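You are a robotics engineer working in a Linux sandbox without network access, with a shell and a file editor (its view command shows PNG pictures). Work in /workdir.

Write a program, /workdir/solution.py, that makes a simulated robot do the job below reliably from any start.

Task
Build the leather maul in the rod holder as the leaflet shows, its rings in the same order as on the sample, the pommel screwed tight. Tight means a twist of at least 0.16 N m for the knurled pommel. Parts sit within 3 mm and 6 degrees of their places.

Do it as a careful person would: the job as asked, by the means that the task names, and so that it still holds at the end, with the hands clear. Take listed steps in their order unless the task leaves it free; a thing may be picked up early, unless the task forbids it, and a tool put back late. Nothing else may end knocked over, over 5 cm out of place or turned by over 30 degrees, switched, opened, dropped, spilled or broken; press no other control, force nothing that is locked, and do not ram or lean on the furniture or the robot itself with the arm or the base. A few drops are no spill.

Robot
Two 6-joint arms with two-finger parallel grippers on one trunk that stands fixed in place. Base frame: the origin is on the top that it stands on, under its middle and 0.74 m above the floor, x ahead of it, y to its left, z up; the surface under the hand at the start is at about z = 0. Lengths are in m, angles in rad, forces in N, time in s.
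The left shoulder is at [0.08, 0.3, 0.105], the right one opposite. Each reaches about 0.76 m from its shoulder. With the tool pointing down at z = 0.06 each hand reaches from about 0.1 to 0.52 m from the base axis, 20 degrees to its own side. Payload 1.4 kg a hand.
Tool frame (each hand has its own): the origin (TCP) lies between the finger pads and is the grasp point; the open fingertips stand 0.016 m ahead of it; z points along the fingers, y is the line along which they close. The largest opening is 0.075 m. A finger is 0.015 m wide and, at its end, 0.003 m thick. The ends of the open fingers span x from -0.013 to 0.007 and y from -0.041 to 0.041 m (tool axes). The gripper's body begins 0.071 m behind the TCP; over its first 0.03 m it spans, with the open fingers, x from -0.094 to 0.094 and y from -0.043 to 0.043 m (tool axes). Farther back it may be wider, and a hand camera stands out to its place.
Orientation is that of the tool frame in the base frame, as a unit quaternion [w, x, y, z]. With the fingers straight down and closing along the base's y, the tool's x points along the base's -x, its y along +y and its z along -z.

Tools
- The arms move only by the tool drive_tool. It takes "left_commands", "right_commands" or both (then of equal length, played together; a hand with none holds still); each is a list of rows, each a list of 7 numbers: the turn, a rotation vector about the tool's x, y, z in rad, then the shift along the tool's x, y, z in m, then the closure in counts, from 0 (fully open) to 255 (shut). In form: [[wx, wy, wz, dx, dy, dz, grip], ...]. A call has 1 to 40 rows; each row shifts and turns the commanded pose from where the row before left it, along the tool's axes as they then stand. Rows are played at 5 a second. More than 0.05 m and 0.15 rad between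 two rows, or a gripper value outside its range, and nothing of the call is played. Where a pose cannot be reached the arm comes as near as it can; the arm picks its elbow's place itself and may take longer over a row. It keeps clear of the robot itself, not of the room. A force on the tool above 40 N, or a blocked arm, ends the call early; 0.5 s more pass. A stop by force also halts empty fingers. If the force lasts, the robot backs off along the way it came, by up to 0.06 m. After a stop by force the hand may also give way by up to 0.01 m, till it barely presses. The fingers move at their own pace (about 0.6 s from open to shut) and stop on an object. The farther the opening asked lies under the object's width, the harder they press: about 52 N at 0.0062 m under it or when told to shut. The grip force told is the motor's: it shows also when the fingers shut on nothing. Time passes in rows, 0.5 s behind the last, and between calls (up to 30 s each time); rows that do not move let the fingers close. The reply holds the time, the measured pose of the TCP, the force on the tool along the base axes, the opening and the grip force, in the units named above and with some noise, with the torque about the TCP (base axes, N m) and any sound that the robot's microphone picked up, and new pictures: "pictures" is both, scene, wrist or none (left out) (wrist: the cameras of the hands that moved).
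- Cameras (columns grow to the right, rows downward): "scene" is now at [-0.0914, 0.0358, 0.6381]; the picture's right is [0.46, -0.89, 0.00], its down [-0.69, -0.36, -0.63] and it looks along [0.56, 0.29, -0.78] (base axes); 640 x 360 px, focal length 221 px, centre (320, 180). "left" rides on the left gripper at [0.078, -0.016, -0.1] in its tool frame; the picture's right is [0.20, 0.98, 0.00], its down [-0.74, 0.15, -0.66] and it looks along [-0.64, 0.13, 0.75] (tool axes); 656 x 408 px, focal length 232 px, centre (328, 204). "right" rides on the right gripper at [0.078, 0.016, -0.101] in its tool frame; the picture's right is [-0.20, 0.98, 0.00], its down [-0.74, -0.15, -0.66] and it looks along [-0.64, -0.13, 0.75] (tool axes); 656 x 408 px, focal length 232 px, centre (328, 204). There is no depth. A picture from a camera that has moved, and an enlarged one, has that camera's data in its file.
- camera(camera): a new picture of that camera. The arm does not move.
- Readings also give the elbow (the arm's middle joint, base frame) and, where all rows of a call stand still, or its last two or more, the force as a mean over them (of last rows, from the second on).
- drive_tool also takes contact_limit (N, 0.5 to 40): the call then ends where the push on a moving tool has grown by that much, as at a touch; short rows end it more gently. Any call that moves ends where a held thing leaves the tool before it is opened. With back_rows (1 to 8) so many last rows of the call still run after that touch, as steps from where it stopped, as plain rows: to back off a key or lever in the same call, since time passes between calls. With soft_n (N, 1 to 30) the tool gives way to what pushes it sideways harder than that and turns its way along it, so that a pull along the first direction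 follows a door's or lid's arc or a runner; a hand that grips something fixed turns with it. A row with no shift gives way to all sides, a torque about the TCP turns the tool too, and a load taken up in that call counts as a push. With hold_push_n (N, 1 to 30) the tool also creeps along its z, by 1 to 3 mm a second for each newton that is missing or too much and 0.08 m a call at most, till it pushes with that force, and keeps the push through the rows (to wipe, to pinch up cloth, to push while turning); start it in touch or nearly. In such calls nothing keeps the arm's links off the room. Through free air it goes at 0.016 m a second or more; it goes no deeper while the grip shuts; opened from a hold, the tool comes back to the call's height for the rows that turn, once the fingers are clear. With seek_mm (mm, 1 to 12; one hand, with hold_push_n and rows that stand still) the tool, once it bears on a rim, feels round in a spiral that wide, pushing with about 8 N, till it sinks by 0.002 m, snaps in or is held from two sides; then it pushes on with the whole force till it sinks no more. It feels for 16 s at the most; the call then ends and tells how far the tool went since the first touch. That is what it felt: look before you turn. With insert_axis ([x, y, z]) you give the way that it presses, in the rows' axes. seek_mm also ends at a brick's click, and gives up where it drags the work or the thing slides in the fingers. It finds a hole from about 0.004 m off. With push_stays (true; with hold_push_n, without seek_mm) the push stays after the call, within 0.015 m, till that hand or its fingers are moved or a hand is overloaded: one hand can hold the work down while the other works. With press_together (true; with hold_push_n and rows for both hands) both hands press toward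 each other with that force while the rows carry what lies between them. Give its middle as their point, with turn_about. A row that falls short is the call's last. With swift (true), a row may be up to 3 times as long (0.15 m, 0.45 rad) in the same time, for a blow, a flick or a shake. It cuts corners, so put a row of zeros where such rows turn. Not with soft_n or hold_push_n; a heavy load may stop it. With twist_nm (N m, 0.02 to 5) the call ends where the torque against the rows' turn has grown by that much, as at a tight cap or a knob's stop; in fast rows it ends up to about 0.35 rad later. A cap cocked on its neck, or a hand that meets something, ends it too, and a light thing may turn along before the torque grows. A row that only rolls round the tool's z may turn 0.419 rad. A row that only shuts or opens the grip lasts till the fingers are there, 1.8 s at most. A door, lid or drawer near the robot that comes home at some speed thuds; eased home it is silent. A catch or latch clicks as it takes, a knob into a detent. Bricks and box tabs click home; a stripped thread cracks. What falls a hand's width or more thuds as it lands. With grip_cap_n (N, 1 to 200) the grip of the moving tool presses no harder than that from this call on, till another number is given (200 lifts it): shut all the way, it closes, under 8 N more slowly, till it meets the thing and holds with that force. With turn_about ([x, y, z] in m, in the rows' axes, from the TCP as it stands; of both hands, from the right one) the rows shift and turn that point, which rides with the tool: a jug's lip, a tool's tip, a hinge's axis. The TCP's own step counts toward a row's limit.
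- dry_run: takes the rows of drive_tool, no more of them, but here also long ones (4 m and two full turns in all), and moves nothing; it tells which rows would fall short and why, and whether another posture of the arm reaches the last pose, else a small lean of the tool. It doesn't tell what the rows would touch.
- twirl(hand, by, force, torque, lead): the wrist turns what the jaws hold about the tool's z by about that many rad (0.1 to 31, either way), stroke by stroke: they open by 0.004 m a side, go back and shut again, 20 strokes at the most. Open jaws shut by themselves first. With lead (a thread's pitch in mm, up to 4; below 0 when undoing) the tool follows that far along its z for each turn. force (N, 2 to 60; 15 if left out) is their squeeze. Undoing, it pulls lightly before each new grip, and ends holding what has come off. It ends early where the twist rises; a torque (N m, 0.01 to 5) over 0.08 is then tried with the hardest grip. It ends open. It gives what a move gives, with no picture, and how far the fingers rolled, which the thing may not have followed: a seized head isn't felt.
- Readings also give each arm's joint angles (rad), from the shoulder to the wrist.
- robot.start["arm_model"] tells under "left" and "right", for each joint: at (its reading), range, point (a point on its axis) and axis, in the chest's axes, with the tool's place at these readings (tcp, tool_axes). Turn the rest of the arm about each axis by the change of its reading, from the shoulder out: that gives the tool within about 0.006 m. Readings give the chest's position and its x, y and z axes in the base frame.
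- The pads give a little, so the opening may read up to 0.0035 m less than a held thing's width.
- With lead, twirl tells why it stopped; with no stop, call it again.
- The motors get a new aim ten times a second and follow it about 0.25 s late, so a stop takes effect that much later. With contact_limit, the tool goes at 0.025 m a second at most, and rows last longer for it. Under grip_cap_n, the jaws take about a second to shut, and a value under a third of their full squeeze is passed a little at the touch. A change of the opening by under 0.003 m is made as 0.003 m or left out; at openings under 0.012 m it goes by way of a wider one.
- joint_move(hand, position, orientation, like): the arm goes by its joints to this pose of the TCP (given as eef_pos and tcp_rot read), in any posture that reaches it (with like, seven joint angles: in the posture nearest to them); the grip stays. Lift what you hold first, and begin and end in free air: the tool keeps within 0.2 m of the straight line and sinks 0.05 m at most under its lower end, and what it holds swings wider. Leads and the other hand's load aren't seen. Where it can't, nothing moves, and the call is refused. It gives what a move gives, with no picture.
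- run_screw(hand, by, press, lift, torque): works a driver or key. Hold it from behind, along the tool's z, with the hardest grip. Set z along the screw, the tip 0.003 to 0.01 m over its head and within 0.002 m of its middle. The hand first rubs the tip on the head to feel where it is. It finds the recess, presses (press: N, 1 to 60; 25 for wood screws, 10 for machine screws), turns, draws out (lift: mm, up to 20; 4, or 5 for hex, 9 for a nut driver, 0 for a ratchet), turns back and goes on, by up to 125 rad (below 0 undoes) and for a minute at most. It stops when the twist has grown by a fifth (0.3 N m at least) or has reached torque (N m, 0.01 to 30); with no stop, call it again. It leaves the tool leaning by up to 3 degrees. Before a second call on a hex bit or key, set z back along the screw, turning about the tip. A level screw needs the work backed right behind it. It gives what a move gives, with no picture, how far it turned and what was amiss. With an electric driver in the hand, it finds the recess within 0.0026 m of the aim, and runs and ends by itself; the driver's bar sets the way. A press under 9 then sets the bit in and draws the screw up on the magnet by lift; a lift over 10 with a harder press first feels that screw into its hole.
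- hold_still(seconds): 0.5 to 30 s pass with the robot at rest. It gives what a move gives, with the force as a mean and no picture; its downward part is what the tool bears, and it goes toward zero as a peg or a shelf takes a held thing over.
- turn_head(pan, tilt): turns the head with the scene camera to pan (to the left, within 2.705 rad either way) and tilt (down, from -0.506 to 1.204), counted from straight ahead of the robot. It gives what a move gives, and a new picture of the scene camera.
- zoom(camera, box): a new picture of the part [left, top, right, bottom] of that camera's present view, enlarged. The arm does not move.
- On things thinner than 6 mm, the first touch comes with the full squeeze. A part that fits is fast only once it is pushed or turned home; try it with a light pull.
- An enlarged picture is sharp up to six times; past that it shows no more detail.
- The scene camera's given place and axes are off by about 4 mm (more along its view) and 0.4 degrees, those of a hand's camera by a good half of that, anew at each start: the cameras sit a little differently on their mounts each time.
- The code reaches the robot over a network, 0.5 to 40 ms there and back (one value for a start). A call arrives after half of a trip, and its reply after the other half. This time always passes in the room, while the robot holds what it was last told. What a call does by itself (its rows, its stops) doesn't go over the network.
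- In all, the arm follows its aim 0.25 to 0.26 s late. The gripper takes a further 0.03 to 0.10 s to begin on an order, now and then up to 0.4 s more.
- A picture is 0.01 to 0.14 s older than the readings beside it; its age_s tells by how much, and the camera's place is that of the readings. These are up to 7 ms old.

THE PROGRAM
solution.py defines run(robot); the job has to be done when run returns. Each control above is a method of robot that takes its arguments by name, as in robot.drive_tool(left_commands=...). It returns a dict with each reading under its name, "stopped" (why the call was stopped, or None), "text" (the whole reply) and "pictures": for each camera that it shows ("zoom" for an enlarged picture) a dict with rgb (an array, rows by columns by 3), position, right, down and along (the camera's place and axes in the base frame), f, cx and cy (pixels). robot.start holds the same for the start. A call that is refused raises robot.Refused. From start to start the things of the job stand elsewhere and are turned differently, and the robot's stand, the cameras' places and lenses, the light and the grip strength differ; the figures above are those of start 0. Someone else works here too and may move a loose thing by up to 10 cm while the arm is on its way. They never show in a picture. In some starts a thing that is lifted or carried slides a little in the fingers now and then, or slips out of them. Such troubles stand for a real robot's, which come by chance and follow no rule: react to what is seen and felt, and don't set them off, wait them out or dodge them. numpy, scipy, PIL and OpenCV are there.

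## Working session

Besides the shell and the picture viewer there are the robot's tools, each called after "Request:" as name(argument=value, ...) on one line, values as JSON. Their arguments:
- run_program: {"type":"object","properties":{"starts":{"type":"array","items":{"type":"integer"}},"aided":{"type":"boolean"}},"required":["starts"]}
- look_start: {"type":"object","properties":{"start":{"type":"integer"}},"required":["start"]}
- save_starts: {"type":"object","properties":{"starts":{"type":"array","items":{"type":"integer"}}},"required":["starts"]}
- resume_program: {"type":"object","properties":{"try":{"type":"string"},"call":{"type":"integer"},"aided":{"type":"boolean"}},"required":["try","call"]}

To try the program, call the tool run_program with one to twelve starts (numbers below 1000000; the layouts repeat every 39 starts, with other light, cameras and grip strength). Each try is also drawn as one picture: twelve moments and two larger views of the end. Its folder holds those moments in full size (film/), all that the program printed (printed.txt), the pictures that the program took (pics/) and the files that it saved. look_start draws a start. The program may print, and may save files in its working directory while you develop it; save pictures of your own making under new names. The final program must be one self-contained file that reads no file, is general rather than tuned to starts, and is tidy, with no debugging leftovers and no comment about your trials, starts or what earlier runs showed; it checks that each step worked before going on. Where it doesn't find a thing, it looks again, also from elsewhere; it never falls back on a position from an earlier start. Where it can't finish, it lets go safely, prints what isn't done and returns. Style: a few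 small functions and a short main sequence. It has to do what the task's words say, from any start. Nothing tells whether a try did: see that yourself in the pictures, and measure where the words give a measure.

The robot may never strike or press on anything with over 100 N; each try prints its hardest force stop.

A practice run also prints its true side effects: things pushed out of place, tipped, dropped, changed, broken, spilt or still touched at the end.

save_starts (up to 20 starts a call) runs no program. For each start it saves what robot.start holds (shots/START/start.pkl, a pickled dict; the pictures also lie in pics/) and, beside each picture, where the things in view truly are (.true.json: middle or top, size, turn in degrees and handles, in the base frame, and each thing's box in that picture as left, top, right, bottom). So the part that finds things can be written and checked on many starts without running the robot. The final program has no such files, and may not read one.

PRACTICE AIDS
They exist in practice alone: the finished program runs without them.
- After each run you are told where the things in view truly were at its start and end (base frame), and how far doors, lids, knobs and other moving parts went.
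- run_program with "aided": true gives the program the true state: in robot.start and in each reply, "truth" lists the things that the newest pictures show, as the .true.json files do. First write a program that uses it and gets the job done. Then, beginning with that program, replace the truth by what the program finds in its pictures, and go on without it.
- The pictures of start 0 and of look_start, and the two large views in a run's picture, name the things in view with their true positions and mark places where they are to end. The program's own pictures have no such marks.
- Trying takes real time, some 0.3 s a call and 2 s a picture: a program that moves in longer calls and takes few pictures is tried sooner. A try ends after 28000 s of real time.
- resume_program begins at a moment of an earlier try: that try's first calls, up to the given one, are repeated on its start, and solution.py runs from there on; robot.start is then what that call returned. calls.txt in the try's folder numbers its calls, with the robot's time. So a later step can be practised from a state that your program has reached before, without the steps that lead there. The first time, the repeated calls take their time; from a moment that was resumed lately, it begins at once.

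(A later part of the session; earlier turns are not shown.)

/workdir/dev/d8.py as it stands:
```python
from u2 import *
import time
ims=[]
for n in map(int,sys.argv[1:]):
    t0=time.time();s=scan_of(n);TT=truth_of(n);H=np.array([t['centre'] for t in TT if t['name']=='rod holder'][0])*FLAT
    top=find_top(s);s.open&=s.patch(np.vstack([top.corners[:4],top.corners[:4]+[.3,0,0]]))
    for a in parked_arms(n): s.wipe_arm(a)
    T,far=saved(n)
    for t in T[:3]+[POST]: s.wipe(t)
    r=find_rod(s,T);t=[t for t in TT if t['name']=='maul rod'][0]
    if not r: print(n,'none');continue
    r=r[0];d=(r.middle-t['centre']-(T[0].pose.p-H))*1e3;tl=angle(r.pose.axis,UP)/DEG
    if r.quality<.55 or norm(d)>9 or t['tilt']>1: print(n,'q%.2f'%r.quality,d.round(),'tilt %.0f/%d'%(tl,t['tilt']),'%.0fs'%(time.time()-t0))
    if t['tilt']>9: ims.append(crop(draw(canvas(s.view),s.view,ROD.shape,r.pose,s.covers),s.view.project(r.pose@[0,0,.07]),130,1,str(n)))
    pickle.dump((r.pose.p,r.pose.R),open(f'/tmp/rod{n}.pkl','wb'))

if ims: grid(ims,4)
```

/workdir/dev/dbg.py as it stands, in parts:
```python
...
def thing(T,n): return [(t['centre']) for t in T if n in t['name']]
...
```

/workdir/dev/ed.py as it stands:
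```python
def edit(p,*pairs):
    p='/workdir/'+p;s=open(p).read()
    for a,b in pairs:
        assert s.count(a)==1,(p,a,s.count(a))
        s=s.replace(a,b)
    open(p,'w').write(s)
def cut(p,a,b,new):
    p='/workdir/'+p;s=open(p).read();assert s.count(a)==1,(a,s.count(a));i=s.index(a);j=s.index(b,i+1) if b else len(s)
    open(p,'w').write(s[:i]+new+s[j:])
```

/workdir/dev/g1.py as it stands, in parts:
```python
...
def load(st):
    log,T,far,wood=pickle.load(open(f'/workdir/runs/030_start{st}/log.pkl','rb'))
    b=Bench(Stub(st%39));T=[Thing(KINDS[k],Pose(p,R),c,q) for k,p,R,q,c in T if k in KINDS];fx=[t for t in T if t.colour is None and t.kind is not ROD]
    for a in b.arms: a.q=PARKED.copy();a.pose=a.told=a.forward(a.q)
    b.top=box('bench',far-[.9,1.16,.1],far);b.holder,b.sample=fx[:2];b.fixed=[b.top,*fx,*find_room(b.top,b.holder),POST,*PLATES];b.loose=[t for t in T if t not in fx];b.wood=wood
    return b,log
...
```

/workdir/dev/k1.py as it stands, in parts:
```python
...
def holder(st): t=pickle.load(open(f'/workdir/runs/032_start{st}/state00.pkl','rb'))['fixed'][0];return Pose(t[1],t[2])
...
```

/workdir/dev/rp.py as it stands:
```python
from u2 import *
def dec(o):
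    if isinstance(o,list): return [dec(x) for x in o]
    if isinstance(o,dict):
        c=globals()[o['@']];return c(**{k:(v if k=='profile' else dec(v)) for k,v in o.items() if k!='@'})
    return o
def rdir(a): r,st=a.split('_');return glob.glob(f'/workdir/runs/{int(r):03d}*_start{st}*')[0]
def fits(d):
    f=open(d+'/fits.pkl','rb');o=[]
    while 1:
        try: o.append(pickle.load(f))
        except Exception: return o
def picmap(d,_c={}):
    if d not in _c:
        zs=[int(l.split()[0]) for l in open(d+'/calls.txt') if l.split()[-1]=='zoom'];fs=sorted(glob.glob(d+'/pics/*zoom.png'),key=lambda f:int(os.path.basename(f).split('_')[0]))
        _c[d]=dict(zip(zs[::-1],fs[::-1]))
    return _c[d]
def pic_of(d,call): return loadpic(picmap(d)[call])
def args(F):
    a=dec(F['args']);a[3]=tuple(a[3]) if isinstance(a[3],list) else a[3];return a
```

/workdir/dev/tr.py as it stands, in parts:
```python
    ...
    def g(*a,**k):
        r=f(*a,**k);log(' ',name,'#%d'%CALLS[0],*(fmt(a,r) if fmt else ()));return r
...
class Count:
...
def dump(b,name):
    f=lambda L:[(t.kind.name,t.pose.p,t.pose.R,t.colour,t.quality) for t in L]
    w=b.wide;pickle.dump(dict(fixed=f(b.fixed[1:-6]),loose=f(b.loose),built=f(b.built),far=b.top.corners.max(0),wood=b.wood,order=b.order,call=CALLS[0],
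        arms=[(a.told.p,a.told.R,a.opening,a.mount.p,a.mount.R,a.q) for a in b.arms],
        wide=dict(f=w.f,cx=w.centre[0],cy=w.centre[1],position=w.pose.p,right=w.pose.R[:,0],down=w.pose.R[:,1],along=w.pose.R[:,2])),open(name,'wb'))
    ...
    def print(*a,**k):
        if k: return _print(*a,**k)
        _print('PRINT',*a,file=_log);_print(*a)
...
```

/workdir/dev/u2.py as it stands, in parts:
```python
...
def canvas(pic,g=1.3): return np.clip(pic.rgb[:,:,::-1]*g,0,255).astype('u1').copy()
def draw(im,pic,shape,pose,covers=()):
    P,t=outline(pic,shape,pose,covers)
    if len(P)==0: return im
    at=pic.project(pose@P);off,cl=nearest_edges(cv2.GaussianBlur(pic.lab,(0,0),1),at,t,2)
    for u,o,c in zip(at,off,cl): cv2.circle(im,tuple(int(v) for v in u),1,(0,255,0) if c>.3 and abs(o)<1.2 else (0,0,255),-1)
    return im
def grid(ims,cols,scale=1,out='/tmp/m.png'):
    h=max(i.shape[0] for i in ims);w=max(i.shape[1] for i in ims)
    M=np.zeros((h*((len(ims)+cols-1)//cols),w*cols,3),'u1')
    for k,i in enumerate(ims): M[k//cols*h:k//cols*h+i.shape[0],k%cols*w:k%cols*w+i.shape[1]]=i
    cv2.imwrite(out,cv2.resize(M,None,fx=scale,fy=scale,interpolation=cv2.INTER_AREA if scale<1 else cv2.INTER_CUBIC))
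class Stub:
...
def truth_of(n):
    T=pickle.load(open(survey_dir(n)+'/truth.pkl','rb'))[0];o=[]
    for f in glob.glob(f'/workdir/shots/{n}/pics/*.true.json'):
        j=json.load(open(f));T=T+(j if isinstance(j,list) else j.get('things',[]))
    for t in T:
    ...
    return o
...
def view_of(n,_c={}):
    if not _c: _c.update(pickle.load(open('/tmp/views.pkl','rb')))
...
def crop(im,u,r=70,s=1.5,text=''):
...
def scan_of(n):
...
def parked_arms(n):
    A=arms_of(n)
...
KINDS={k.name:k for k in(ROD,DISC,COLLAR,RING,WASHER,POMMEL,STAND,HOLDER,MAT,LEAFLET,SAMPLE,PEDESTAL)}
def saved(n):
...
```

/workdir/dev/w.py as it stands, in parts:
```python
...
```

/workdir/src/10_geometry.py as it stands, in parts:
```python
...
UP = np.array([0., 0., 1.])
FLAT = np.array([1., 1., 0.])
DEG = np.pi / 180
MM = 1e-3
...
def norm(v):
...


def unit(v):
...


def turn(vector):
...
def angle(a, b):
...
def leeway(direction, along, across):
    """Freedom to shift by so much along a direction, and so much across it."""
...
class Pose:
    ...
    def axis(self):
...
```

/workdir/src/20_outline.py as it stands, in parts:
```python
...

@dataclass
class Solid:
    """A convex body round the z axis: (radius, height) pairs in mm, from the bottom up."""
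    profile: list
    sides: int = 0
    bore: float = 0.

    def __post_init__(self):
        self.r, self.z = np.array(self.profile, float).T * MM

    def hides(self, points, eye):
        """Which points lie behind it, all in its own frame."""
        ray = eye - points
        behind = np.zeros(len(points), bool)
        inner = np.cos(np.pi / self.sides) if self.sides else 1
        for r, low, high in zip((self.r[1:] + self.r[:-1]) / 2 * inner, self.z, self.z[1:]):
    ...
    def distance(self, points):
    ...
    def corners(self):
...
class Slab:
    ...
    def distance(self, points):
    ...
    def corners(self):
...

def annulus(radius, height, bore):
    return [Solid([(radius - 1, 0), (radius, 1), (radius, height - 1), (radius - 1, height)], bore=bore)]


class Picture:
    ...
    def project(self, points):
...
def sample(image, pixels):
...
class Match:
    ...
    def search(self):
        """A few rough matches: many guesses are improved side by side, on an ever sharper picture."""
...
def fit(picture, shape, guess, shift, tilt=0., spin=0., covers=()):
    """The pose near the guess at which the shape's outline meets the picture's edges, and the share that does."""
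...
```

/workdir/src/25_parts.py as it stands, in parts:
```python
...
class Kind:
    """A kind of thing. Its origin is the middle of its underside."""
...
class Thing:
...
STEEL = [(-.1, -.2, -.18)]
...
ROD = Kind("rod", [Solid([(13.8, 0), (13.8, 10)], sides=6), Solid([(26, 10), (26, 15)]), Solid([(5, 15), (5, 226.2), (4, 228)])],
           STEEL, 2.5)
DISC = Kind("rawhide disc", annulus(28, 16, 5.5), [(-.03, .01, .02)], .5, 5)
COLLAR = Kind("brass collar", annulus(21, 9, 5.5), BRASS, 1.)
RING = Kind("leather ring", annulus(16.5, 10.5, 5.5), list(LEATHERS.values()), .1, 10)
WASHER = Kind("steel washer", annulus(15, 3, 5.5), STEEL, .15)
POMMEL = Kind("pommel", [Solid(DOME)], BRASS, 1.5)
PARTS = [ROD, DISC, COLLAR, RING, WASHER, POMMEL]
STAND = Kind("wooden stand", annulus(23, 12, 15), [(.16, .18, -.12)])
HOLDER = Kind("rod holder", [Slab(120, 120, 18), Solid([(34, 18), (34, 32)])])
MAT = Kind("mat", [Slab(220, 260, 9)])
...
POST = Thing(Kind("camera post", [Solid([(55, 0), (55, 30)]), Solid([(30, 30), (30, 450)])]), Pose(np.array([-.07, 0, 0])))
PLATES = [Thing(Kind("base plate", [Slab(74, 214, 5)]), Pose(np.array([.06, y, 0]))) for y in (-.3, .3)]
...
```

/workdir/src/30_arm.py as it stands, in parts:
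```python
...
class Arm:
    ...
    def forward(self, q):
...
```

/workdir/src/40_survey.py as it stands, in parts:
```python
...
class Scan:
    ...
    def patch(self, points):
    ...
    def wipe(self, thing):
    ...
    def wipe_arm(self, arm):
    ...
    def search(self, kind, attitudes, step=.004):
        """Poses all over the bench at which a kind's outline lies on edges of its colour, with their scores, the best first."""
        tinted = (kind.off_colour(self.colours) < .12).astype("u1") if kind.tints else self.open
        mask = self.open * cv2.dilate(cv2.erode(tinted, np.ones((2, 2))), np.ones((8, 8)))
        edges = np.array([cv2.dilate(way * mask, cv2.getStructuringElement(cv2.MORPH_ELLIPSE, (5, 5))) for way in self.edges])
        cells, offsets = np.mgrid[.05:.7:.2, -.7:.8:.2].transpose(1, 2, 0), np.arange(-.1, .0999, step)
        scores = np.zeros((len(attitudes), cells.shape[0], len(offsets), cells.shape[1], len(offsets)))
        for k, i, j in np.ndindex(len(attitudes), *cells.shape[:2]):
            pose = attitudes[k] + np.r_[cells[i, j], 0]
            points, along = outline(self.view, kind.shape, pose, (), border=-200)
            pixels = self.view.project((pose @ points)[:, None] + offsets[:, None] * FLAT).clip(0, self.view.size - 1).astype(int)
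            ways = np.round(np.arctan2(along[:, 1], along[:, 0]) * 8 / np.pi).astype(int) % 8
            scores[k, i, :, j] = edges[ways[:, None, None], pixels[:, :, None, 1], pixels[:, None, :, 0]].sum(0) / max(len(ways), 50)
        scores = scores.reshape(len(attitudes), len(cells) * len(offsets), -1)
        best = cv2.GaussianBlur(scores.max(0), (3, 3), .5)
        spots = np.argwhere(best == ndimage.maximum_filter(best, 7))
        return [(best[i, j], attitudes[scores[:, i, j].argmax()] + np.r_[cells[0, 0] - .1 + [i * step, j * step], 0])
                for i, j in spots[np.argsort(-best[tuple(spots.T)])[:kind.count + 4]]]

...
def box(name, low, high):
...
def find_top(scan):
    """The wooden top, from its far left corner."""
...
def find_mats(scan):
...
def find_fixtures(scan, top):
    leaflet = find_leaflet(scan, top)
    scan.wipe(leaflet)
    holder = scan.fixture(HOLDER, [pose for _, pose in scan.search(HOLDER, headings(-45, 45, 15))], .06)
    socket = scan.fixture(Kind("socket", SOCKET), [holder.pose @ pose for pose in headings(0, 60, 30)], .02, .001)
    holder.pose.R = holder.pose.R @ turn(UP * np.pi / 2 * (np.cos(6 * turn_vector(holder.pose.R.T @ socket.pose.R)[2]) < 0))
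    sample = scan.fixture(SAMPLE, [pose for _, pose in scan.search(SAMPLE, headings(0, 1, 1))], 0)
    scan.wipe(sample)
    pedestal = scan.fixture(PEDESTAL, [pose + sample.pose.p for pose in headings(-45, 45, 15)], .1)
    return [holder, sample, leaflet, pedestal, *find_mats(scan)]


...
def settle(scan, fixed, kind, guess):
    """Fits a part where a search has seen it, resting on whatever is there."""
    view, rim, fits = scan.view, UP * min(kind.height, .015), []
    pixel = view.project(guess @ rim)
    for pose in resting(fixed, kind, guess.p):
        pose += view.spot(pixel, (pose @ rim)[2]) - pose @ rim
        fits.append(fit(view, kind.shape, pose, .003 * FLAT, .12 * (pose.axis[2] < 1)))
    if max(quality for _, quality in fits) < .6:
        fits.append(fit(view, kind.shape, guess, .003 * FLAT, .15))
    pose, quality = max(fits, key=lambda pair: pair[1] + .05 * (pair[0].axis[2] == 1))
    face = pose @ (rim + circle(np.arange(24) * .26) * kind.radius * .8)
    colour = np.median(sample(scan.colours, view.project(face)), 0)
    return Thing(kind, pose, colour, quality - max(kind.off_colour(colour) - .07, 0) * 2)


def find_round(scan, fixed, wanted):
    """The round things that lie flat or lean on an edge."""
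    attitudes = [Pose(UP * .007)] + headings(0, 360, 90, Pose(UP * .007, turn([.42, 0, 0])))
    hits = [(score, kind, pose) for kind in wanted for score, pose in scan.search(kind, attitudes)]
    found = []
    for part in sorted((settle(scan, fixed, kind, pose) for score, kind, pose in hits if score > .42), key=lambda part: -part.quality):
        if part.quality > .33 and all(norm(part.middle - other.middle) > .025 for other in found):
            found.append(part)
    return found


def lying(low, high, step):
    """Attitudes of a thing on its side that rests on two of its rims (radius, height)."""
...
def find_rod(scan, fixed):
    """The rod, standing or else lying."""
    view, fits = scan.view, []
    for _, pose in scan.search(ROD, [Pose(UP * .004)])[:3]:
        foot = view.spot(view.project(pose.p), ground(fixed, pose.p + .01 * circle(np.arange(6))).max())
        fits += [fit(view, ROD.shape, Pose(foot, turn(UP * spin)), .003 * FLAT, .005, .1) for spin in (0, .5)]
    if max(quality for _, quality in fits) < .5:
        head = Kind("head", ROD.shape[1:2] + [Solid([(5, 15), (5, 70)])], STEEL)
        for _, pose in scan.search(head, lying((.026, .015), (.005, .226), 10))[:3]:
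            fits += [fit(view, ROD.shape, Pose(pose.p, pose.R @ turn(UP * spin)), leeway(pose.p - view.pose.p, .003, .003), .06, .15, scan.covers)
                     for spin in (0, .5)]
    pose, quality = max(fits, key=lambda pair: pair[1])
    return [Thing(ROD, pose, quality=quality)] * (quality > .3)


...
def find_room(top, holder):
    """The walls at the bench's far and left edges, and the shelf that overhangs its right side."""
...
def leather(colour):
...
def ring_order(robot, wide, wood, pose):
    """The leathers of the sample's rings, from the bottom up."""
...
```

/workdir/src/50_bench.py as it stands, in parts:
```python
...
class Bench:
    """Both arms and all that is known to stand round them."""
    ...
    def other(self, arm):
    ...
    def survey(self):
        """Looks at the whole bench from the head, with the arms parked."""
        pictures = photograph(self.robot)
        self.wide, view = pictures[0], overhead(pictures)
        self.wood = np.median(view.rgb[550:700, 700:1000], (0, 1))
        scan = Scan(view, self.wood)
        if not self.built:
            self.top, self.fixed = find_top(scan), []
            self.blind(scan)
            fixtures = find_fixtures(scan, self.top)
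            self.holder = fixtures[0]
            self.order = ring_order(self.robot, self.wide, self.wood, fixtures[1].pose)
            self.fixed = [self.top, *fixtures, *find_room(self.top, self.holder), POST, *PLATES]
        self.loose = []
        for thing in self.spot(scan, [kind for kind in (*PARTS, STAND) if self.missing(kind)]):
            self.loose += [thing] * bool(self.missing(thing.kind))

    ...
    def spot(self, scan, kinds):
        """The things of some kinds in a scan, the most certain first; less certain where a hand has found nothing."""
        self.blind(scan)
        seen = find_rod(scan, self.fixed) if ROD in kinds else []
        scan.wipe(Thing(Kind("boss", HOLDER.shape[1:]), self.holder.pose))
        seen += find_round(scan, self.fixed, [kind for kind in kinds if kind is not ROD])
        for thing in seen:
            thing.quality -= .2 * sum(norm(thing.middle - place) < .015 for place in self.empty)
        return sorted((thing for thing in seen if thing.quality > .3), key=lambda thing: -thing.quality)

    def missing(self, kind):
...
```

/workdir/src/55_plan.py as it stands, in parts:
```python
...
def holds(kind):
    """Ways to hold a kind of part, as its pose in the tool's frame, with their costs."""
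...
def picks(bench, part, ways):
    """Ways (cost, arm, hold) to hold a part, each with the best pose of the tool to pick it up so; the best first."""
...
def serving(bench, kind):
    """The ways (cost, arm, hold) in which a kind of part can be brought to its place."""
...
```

View /tmp/m.png

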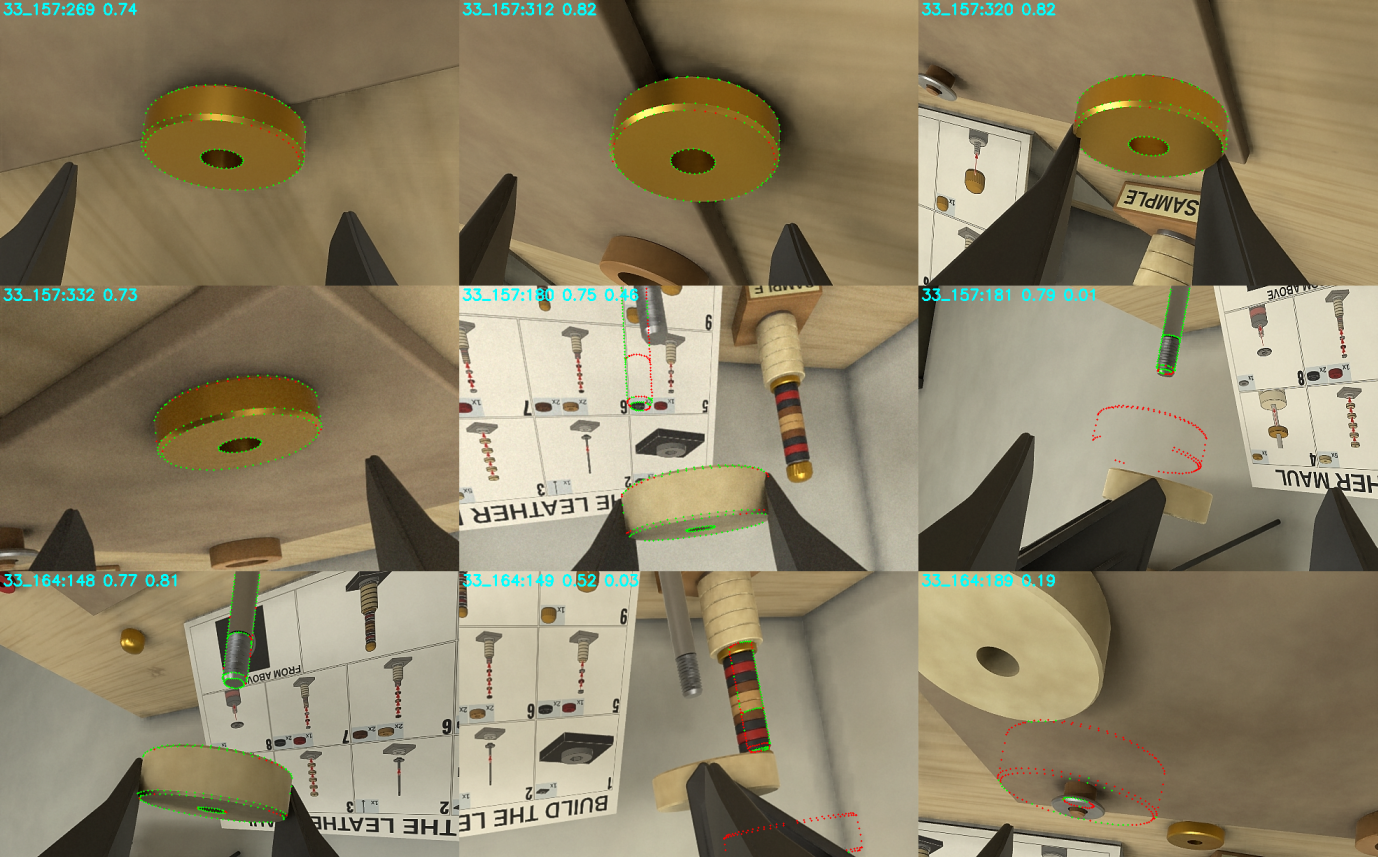

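```bash
cd /workdir; grep -B8 "TROUBLE #156" runs/033_start157/log.txt | cut -c1-100| sed 's/  */ /g' | tail -5; cd dev; cat >> rp.py <<'E'
def bench_at(a,k):
    d=rdir(a);S=pickle.load(open(f'{d}/state{k:02d}.pkl','rb'));b=Bench(Stub(int(a.split('_')[1])%39));T=lambda L:[Thing(KINDS[n],Pose(p,R),c,q) for n,p,R,c,q in L]
    for arm,(p,R,o,mp,mR,q) in zip(b.arms,S['arms']): arm.q=q;arm.pose=arm.told=arm.forward(q);arm.opening=o
    b.top=box('bench',S['far']-[.9,1.16,.1],S['far']);fx=T(S['fixed']);b.holder=fx[0];b.fixed=[b.top,*fx,*find_room(b.top,b.holder),POST,*PLATES]
    b.loose,b.built,b.order,b.wood=T(S['loose']),T(S['built']),S['order'],S['wood'];return b
E
cat > k2.py <<'E'
from rp import *
b=bench_at('33_165',5);P=[p for p in b.loose if p.kind is DISC];print([(p.pose.p,p.quality) for p in P],[ (t.kind.name[-4:],t.pose.p) for t in b.loose if norm(t.pose.p-P[0].pose.p)<.15])
ways=serving(b,DISC);print(len(ways))
R=picks(b,P[0],[(c,a,h) for a in b.arms for c,h in holds(DISC)]);print([(round(c,1),a.hand,round(angle(p.axis,-UP)/DEG)) for c,a,h,p in R])
for n in(7,18,31):
    s=scan_of(n);top=find_top(s);s.open&=s.patch(np.vstack([top.corners[:4],top.corners[:4]+[.3,0,0]]))
    for a in parked_arms(n): s.wipe_arm(a)
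    T,far=saved(n)
    for t in T[:3]+[POST]: s.wipe(t)
    head = Kind("head", ROD.shape[1:2] + [Solid([(5, 15), (5, 70)])], STEEL);print(n,pickle.load(open(f'/tmp/oldfix/rod{n}.pkl','rb'))[0])
    for sc,pose in s.search(head, lying((.026, .015), (.005, .226), 10)):
        print('  %.2f'%sc,pose.p,['%.2f'%fit(s.view, ROD.shape, Pose(pose.p, pose.R @ turn(UP * spin)), leeway(pose.p - s.view.pose.p, .003, .003), .06, .15, s.covers)[1] for spin in(0,.5)])
E
python k2.py
```

```text
 nudge #152 [-0.57 0.87 -1.34]
 glide #153 [ 0.37 0.15 -0.38] [0.1, 0.6, 0.5]
 jaws #154 0.0517
 NOTE #155 drive_tool ['stopped in row 6 (right hand): the held thing left the tool; the commanded 
TROUBLE #156 stopped in row 6 (right hand): the held thing left the tool; the commanded pose is now 
[(array([0.53, 0.4 , 0.01]), 0.6186000495403666)] [('llar', array([0.45, 0.39, 0.01])), ('disc', array([0.53, 0.4 , 0.01]))]
4
[]
7 [0.48 0.51 0.03]
  0.43 [ 0.09 -0.2   0.03] ['0.25', '0.25']
  0.43 [0.1  0.2  0.03] ['0.29', '0.30']
  0.41 [ 0.09 -0.22  0.03] ['0.20', '0.20']
  0.41 [0.48 0.51 0.03] ['0.61', '0.61']
  0.41 [0.1  0.22 0.03] ['0.42', '0.43']
18 [0.4  0.51 0.03]
  0.46 [ 0.75 -0.11  0.03] ['0.56', '0.41']
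  0.45 [0.1  0.2  0.03] ['0.28', '0.29']
  0.45 [ 0.1  -0.21  0.03] ['0.30', '0.30']
  0.42 [0.1  0.22 0.03] ['0.41', '0.40']
  0.42 [ 0.1  -0.23  0.03] ['0.22', '0.21']
31 [0.1  0.2  0.03]
  0.46 [ 0.75 -0.03  0.03] ['0.78', '0.62']
  0.43 [0.09 0.19 0.03] ['0.33', '0.34']
  0.42 [0.09 0.22 0.03] ['0.21', '0.23']
  0.42 [ 0.09 -0.21  0.03] ['0.32', '0.31']
  0.41 [0.47 0.54 0.03] ['0.53', '0.53']
```

```bash
cd /workdir/dev; cat > sv.py <<'E'
# runs the real survey on saved pictures; saves /tmp/svN.pkl
from u2 import *
import time
for n in map(int,sys.argv[1:]):
    t0=time.time();b=Bench(Stub(n));b.arms=parked_arms(n);view=view_of(n)
    photograph=lambda r:[None];overhead=lambda p:view;ring_order=lambda *a:['x']
    _spot=Bench.spot;S=[]
    def spot(self,scan,kinds): S.extend(_spot(self,scan,kinds));return S
    b.spot=lambda scan,kinds:spot(b,scan,kinds)
    try: b.survey()
    except Trouble as e: print(n,e);continue
    TT=truth_of(n);H=np.array([t['centre'] for t in TT if t['name']=='rod holder'][0])*FLAT;off=b.holder.pose.p-H;o=[]
    for m in [t for t in b.fixed if t.kind is MAT]:
        d=(m.pose.p-b.holder.pose.p)*1e3
        if abs(d[0]-22)>16 or abs(abs(d[1])-234)>9 or m.quality<.4: o.append('M%s %.2f'%(d.round(),m.quality))
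    for kind in(*PARTS,STAND):
        Q=[round(float(p.quality),2) for p in S if p.kind is kind]+[0]*11;o+=['%s %s/%s'%(kind.name[-4:],Q[kind.count-1],Q[kind.count])]*(Q[kind.count-1]<.55 or Q[kind.count]>.42)
    L=sorted(leather(p.colour) for p in b.loose if p.kind is RING);c=[L.count(k) for k in('black','red','brown','tan')]
    if c!=[4,2,2,2]: o.append(str(c))
    for t in TT:
        if t['name'] in('rawhide disc','brass collar','leather ring','maul rod'):
            p=min(b.loose,key=lambda p:norm(p.middle-off-t['centre']));d=p.middle-off-t['centre'];tl=angle(p.pose.axis,UP)/DEG;tt=min(t['tilt'],180-t['tilt'])
            if p.kind.name not in t['name'] or norm(d)>.013 or abs(min(tl,180-tl)-tt)>8: o.append('!%s %s t%d: %s t%d'%(t['name'][-4:],t['centre'],tt,(d*1e3).round(),tl))
    o and print(n,*o,flush=True)
    pickle.dump(([(t.kind.name,t.pose.p,t.pose.R,t.quality,t.colour) for t in b.fixed[1:-6]+[s for s in S if s.kind is not ROD]],b.top.corners.max(0)),open(f'/tmp/fix{n}.pkl','wb'))
    for r in S:
        if r.kind is ROD: pickle.dump((r.pose.p,r.pose.R),open(f'/tmp/rod{n}.pkl','wb'))
E
cat > ph.py <<'E'
# shows the doubtful finds of the saved surveys
from u2 import *
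ims=[];lo,hi=float(sys.argv[1]),float(sys.argv[2]);names=sys.argv[3].split(',')
for n in range(39):
    T,far=saved(n);v=None
    for kind in(DISC,COLLAR,RING,WASHER,POMMEL,STAND):
        P=sorted([t for t in T if t.kind is kind],key=lambda t:-t.quality)
        for k,t in enumerate(P):
            if kind.name[-4:] in names and (k>=kind.count and t.quality>lo or k<kind.count and t.quality<hi) and len(ims)<int(sys.argv[4]):
                v=v or view_of(n);ims.append(crop(draw(canvas(v),v,kind.shape,t.pose),v.project(t.middle),50,1.3,'%d %s%s %.2f'%(n,kind.name[-4:],'+'*(k>=kind.count),t.quality)))
grid(ims,11)
E
python ph.py .45 .6 disc,ring,sher,mmel,llar 66
```

```text
(no output)
```

View /tmp/m.png

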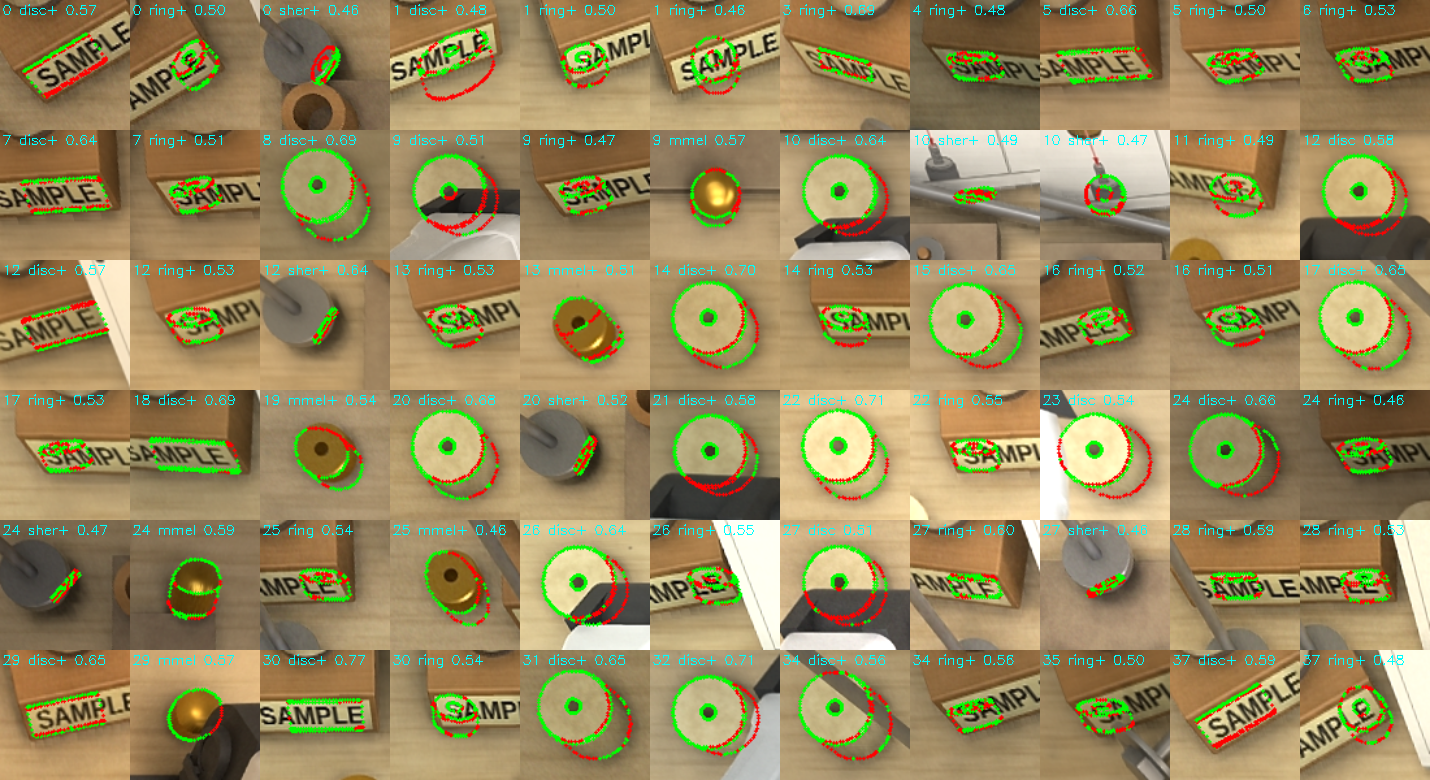

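```bash
cd /workdir; python - <<'E'
import sys;sys.path.insert(0,'/workdir/dev')
from ed import *
edit('src/40_survey.py',
('''    pose, quality = max(fits, key=lambda pair: pair[1] + .05 * (pair[0].axis[2] == 1))
''','''    pose, quality = max(fits, key=lambda pair: pair[1] + .05 * (pair[0].axis[2] == 1) - (pair[0].axis[2] < .75))
'''),
('''        if part.quality > .33 and all(norm(part.middle - other.middle) > .025 for other in found):
''','''        pixel = scan.view.project(part.middle)
        if part.quality > .33 and all(norm(scan.view.project(other.middle) - pixel) > 22 for other in found):
'''),
('''        for _, pose in scan.search(head, lying((.026, .015), (.005, .226), 10))[:3]:
''','''        for _, pose in scan.search(head, lying((.026, .015), (.005, .226), 10)):
'''),
("cells, offsets = np.mgrid[.05:.7:.2, -.7:.8:.2]","cells, offsets = np.mgrid[.05:.7:.2, -.7:.8:.2]"))
edit('src/50_bench.py',
('''        if not self.built:
''','''        if not self.order:
'''),
('''            self.holder = fixtures[0]
            self.order = ring_order(self.robot, self.wide, self.wood, fixtures[1].pose)
            self.fixed = [self.top, *fixtures, *find_room(self.top, self.holder), POST, *PLATES]
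''','''            self.holder, self.sample, self.pedestal = fixtures[:3]
            self.fixed = [self.top, *fixtures, *find_room(self.top, self.holder), POST, *PLATES]
            self.order = ring_order(self.robot, self.wide, self.wood, self.sample.pose)
'''),
('''        scan.wipe(Thing(Kind("boss", HOLDER.shape[1:]), self.holder.pose))
''','''        for thing in (Thing(Kind("boss", HOLDER.shape[1:]), self.holder.pose), self.pedestal, *seen):
            scan.wipe(thing)
'''),
('''            thing.quality -= .2 * sum(norm(thing.middle - place) < .015 for place in self.empty)
''','''            thing.quality -= .2 * sum(norm(thing.middle - place) < .015 for place in self.empty)
            thing.quality *= self.top.distance(thing.middle * FLAT) < MM
'''))
edit('src/40_survey.py',("return [holder, sample, leaflet, pedestal, *find_mats(scan)]","return [holder, sample, pedestal, leaflet, *find_mats(scan)]"))
edit('src/20_outline.py',('''def annulus(''','''@dataclass
class Placed:
    """A solid at some pose, as a piece of a larger shape."""
    solid: Solid
    pose: Pose

    def hides(self, points, eye):
        return self.solid.hides(self.pose.inverse @ points, self.pose.inverse @ eye)

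    def edges(self, eye):
        points, along = self.solid.edges(self.pose.inverse @ eye)
        return self.pose @ points, along @ self.pose.R.T


def annulus('''))
E
cd dev; sed -i 's/for t in T\[:3\]+\[POST\]/for t in T[:2]+[T[3],POST]/' d8.py; (sh all.sh sv.py > /tmp/sv.out 2>&1 &) ; cat > k3.py <<'E'
from rp import *
for st in(165,164,157,158):
    d=rdir(f'33_{st}');o=[]
    for F in fits(d):
        if F['who']=='landed':
            p=pic_of(d,F['call']);s,g,sh,t,sp,c=args(F);side=unit(np.cross(UP,g.p-p.pose.p))
            pose,q=fit(p,s,g,np.transpose([UP*.008,side*.002,0*UP]),covers=c);o.append('%d %s %.2f %.1f %.1f'%(F['call'],F['name'][:3],q,(pose.p-g.p)[2]*1e3,(pose.p-g.p)@side*1e3))
    print(st,' | '.join(o))
E
python k3.py
```

```text
165 55 rod 0.25 -14.8 4.4 | 112 rod 0.68 0.3 0.3 | 127 dis 0.37 -11.1 0.2 | 172 dis 0.79 1.7 0.9 | 206 dis 0.74 1.3 -0.4 | 234 dis 0.64 1.3 -0.5 | 262 dis 0.61 1.9 -0.4 | 266 dis 0.62 -14.3 -0.4
164 46 rod 0.62 0.7 0.5 | 78 dis 0.76 2.1 -0.1 | 81 dis 0.76 2.1 -0.1 | 82 dis 0.76 2.1 -0.1 | 123 dis 0.63 17.0 1.0 | 126 dis 0.63 17.0 1.0 | 127 dis 0.63 17.0 1.0 | 174 dis 0.00 0.0 0.0 | 177 dis 0.34 -15.9 0.0 | 178 dis 0.38 1.1 0.1
157 46 rod 0.69 -0.3 -0.2 | 77 dis 0.84 1.4 -0.5 | 115 dis 0.74 1.4 0.3 | 146 dis 0.64 0.6 -0.3 | 159 dis 0.63 -15.3 -0.3 | 212 dis 0.58 1.2 -0.7 | 265 dis 0.60 0.9 -0.1 | 278 col 0.18 -8.2 -0.0 | 299 col 0.18 -8.1 -0.1
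158 45 rod 0.58 -1.1 0.9 | 47 rod 0.58 -0.6 0.9 | 48 rod 0.58 -1.0 0.9 | 58 rod 0.58 -1.0 0.9 | 68 rod 0.58 -0.8 0.9
```

```bash
cd /workdir/dev; python w.py 3 .7 33_165:38,41,90,93,106,109 33_164:38 33_157:38 33_158:37 2>&1 | tail -1; grep -E "seat_rod|NOTE|press" ../runs/033_start{164,157,158}/log.txt | cut -c19-130 | sed 's/  */ /g' | head -20
```

```text
KeyError: 38
64/log.txt: fit #30 l seat_rod holder q0.77 d [ 3.03 -8.88 8.54] tilt 3.2
64/log.txt: fit #34 l seat_rod holder q0.70 d [-0.81 0.33 0.08] tilt 0.1
64/log.txt: fit #38 l seat_rod holder q0.67 d [0.21 0.79 0.83] tilt 0.1
64/log.txt: fit #40 l seat_rod holder q0.69 d [0.12 0.09 0.11] tilt 0.1
64/log.txt: NOTE #41 drive_tool ['the left tool went since the first touch: [0.0, -0.0019, -0.009]', 'stopped i
64/log.txt: press #42 [306.1 52.7 110.3]
64/log.txt: NOTE #76 drive_tool ['heard: thud']
64/log.txt: NOTE #121 drive_tool ['heard: thud']
64/log.txt: NOTE #172 drive_tool ['heard: thud']
57/log.txt: fit #29 r seat_rod holder q0.72 d [ -3.67 -5.75 -14.88] tilt 1.6
57/log.txt: fit #34 r seat_rod holder q0.58 d [-1.16 -1.76 1.87] tilt 1.0
57/log.txt: fit #40 r seat_rod holder q0.54 d [-0.48 0.59 0.12] tilt 0.1
57/log.txt: NOTE #41 drive_tool ['the right tool went since the first touch: [0.0006, 0.0006, -0.0085]', 'stopp
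57/log.txt: press #42 [ 310.4 -153.2 74. ]
57/log.txt: NOTE #75 drive_tool ['heard: thud']
57/log.txt: NOTE #113 drive_tool ['heard: thud']
57/log.txt: NOTE #144 drive_tool ['heard: thud']
57/log.txt: NOTE #155 drive_tool ['stopped in row 6 (right hand): the held thing left the tool; the commanded p
57/log.txt: NOTE #210 drive_tool ['heard: thud']
57/log.txt: press #231 [274.5 32.4 22. ]
```

```bash
cd /workdir/dev; python w.py 3 .7 33_165:38,41,90,93,106,109 33_164:40 33_157:40,43 2>&1 | tail -1
```

```text
(no output)
```

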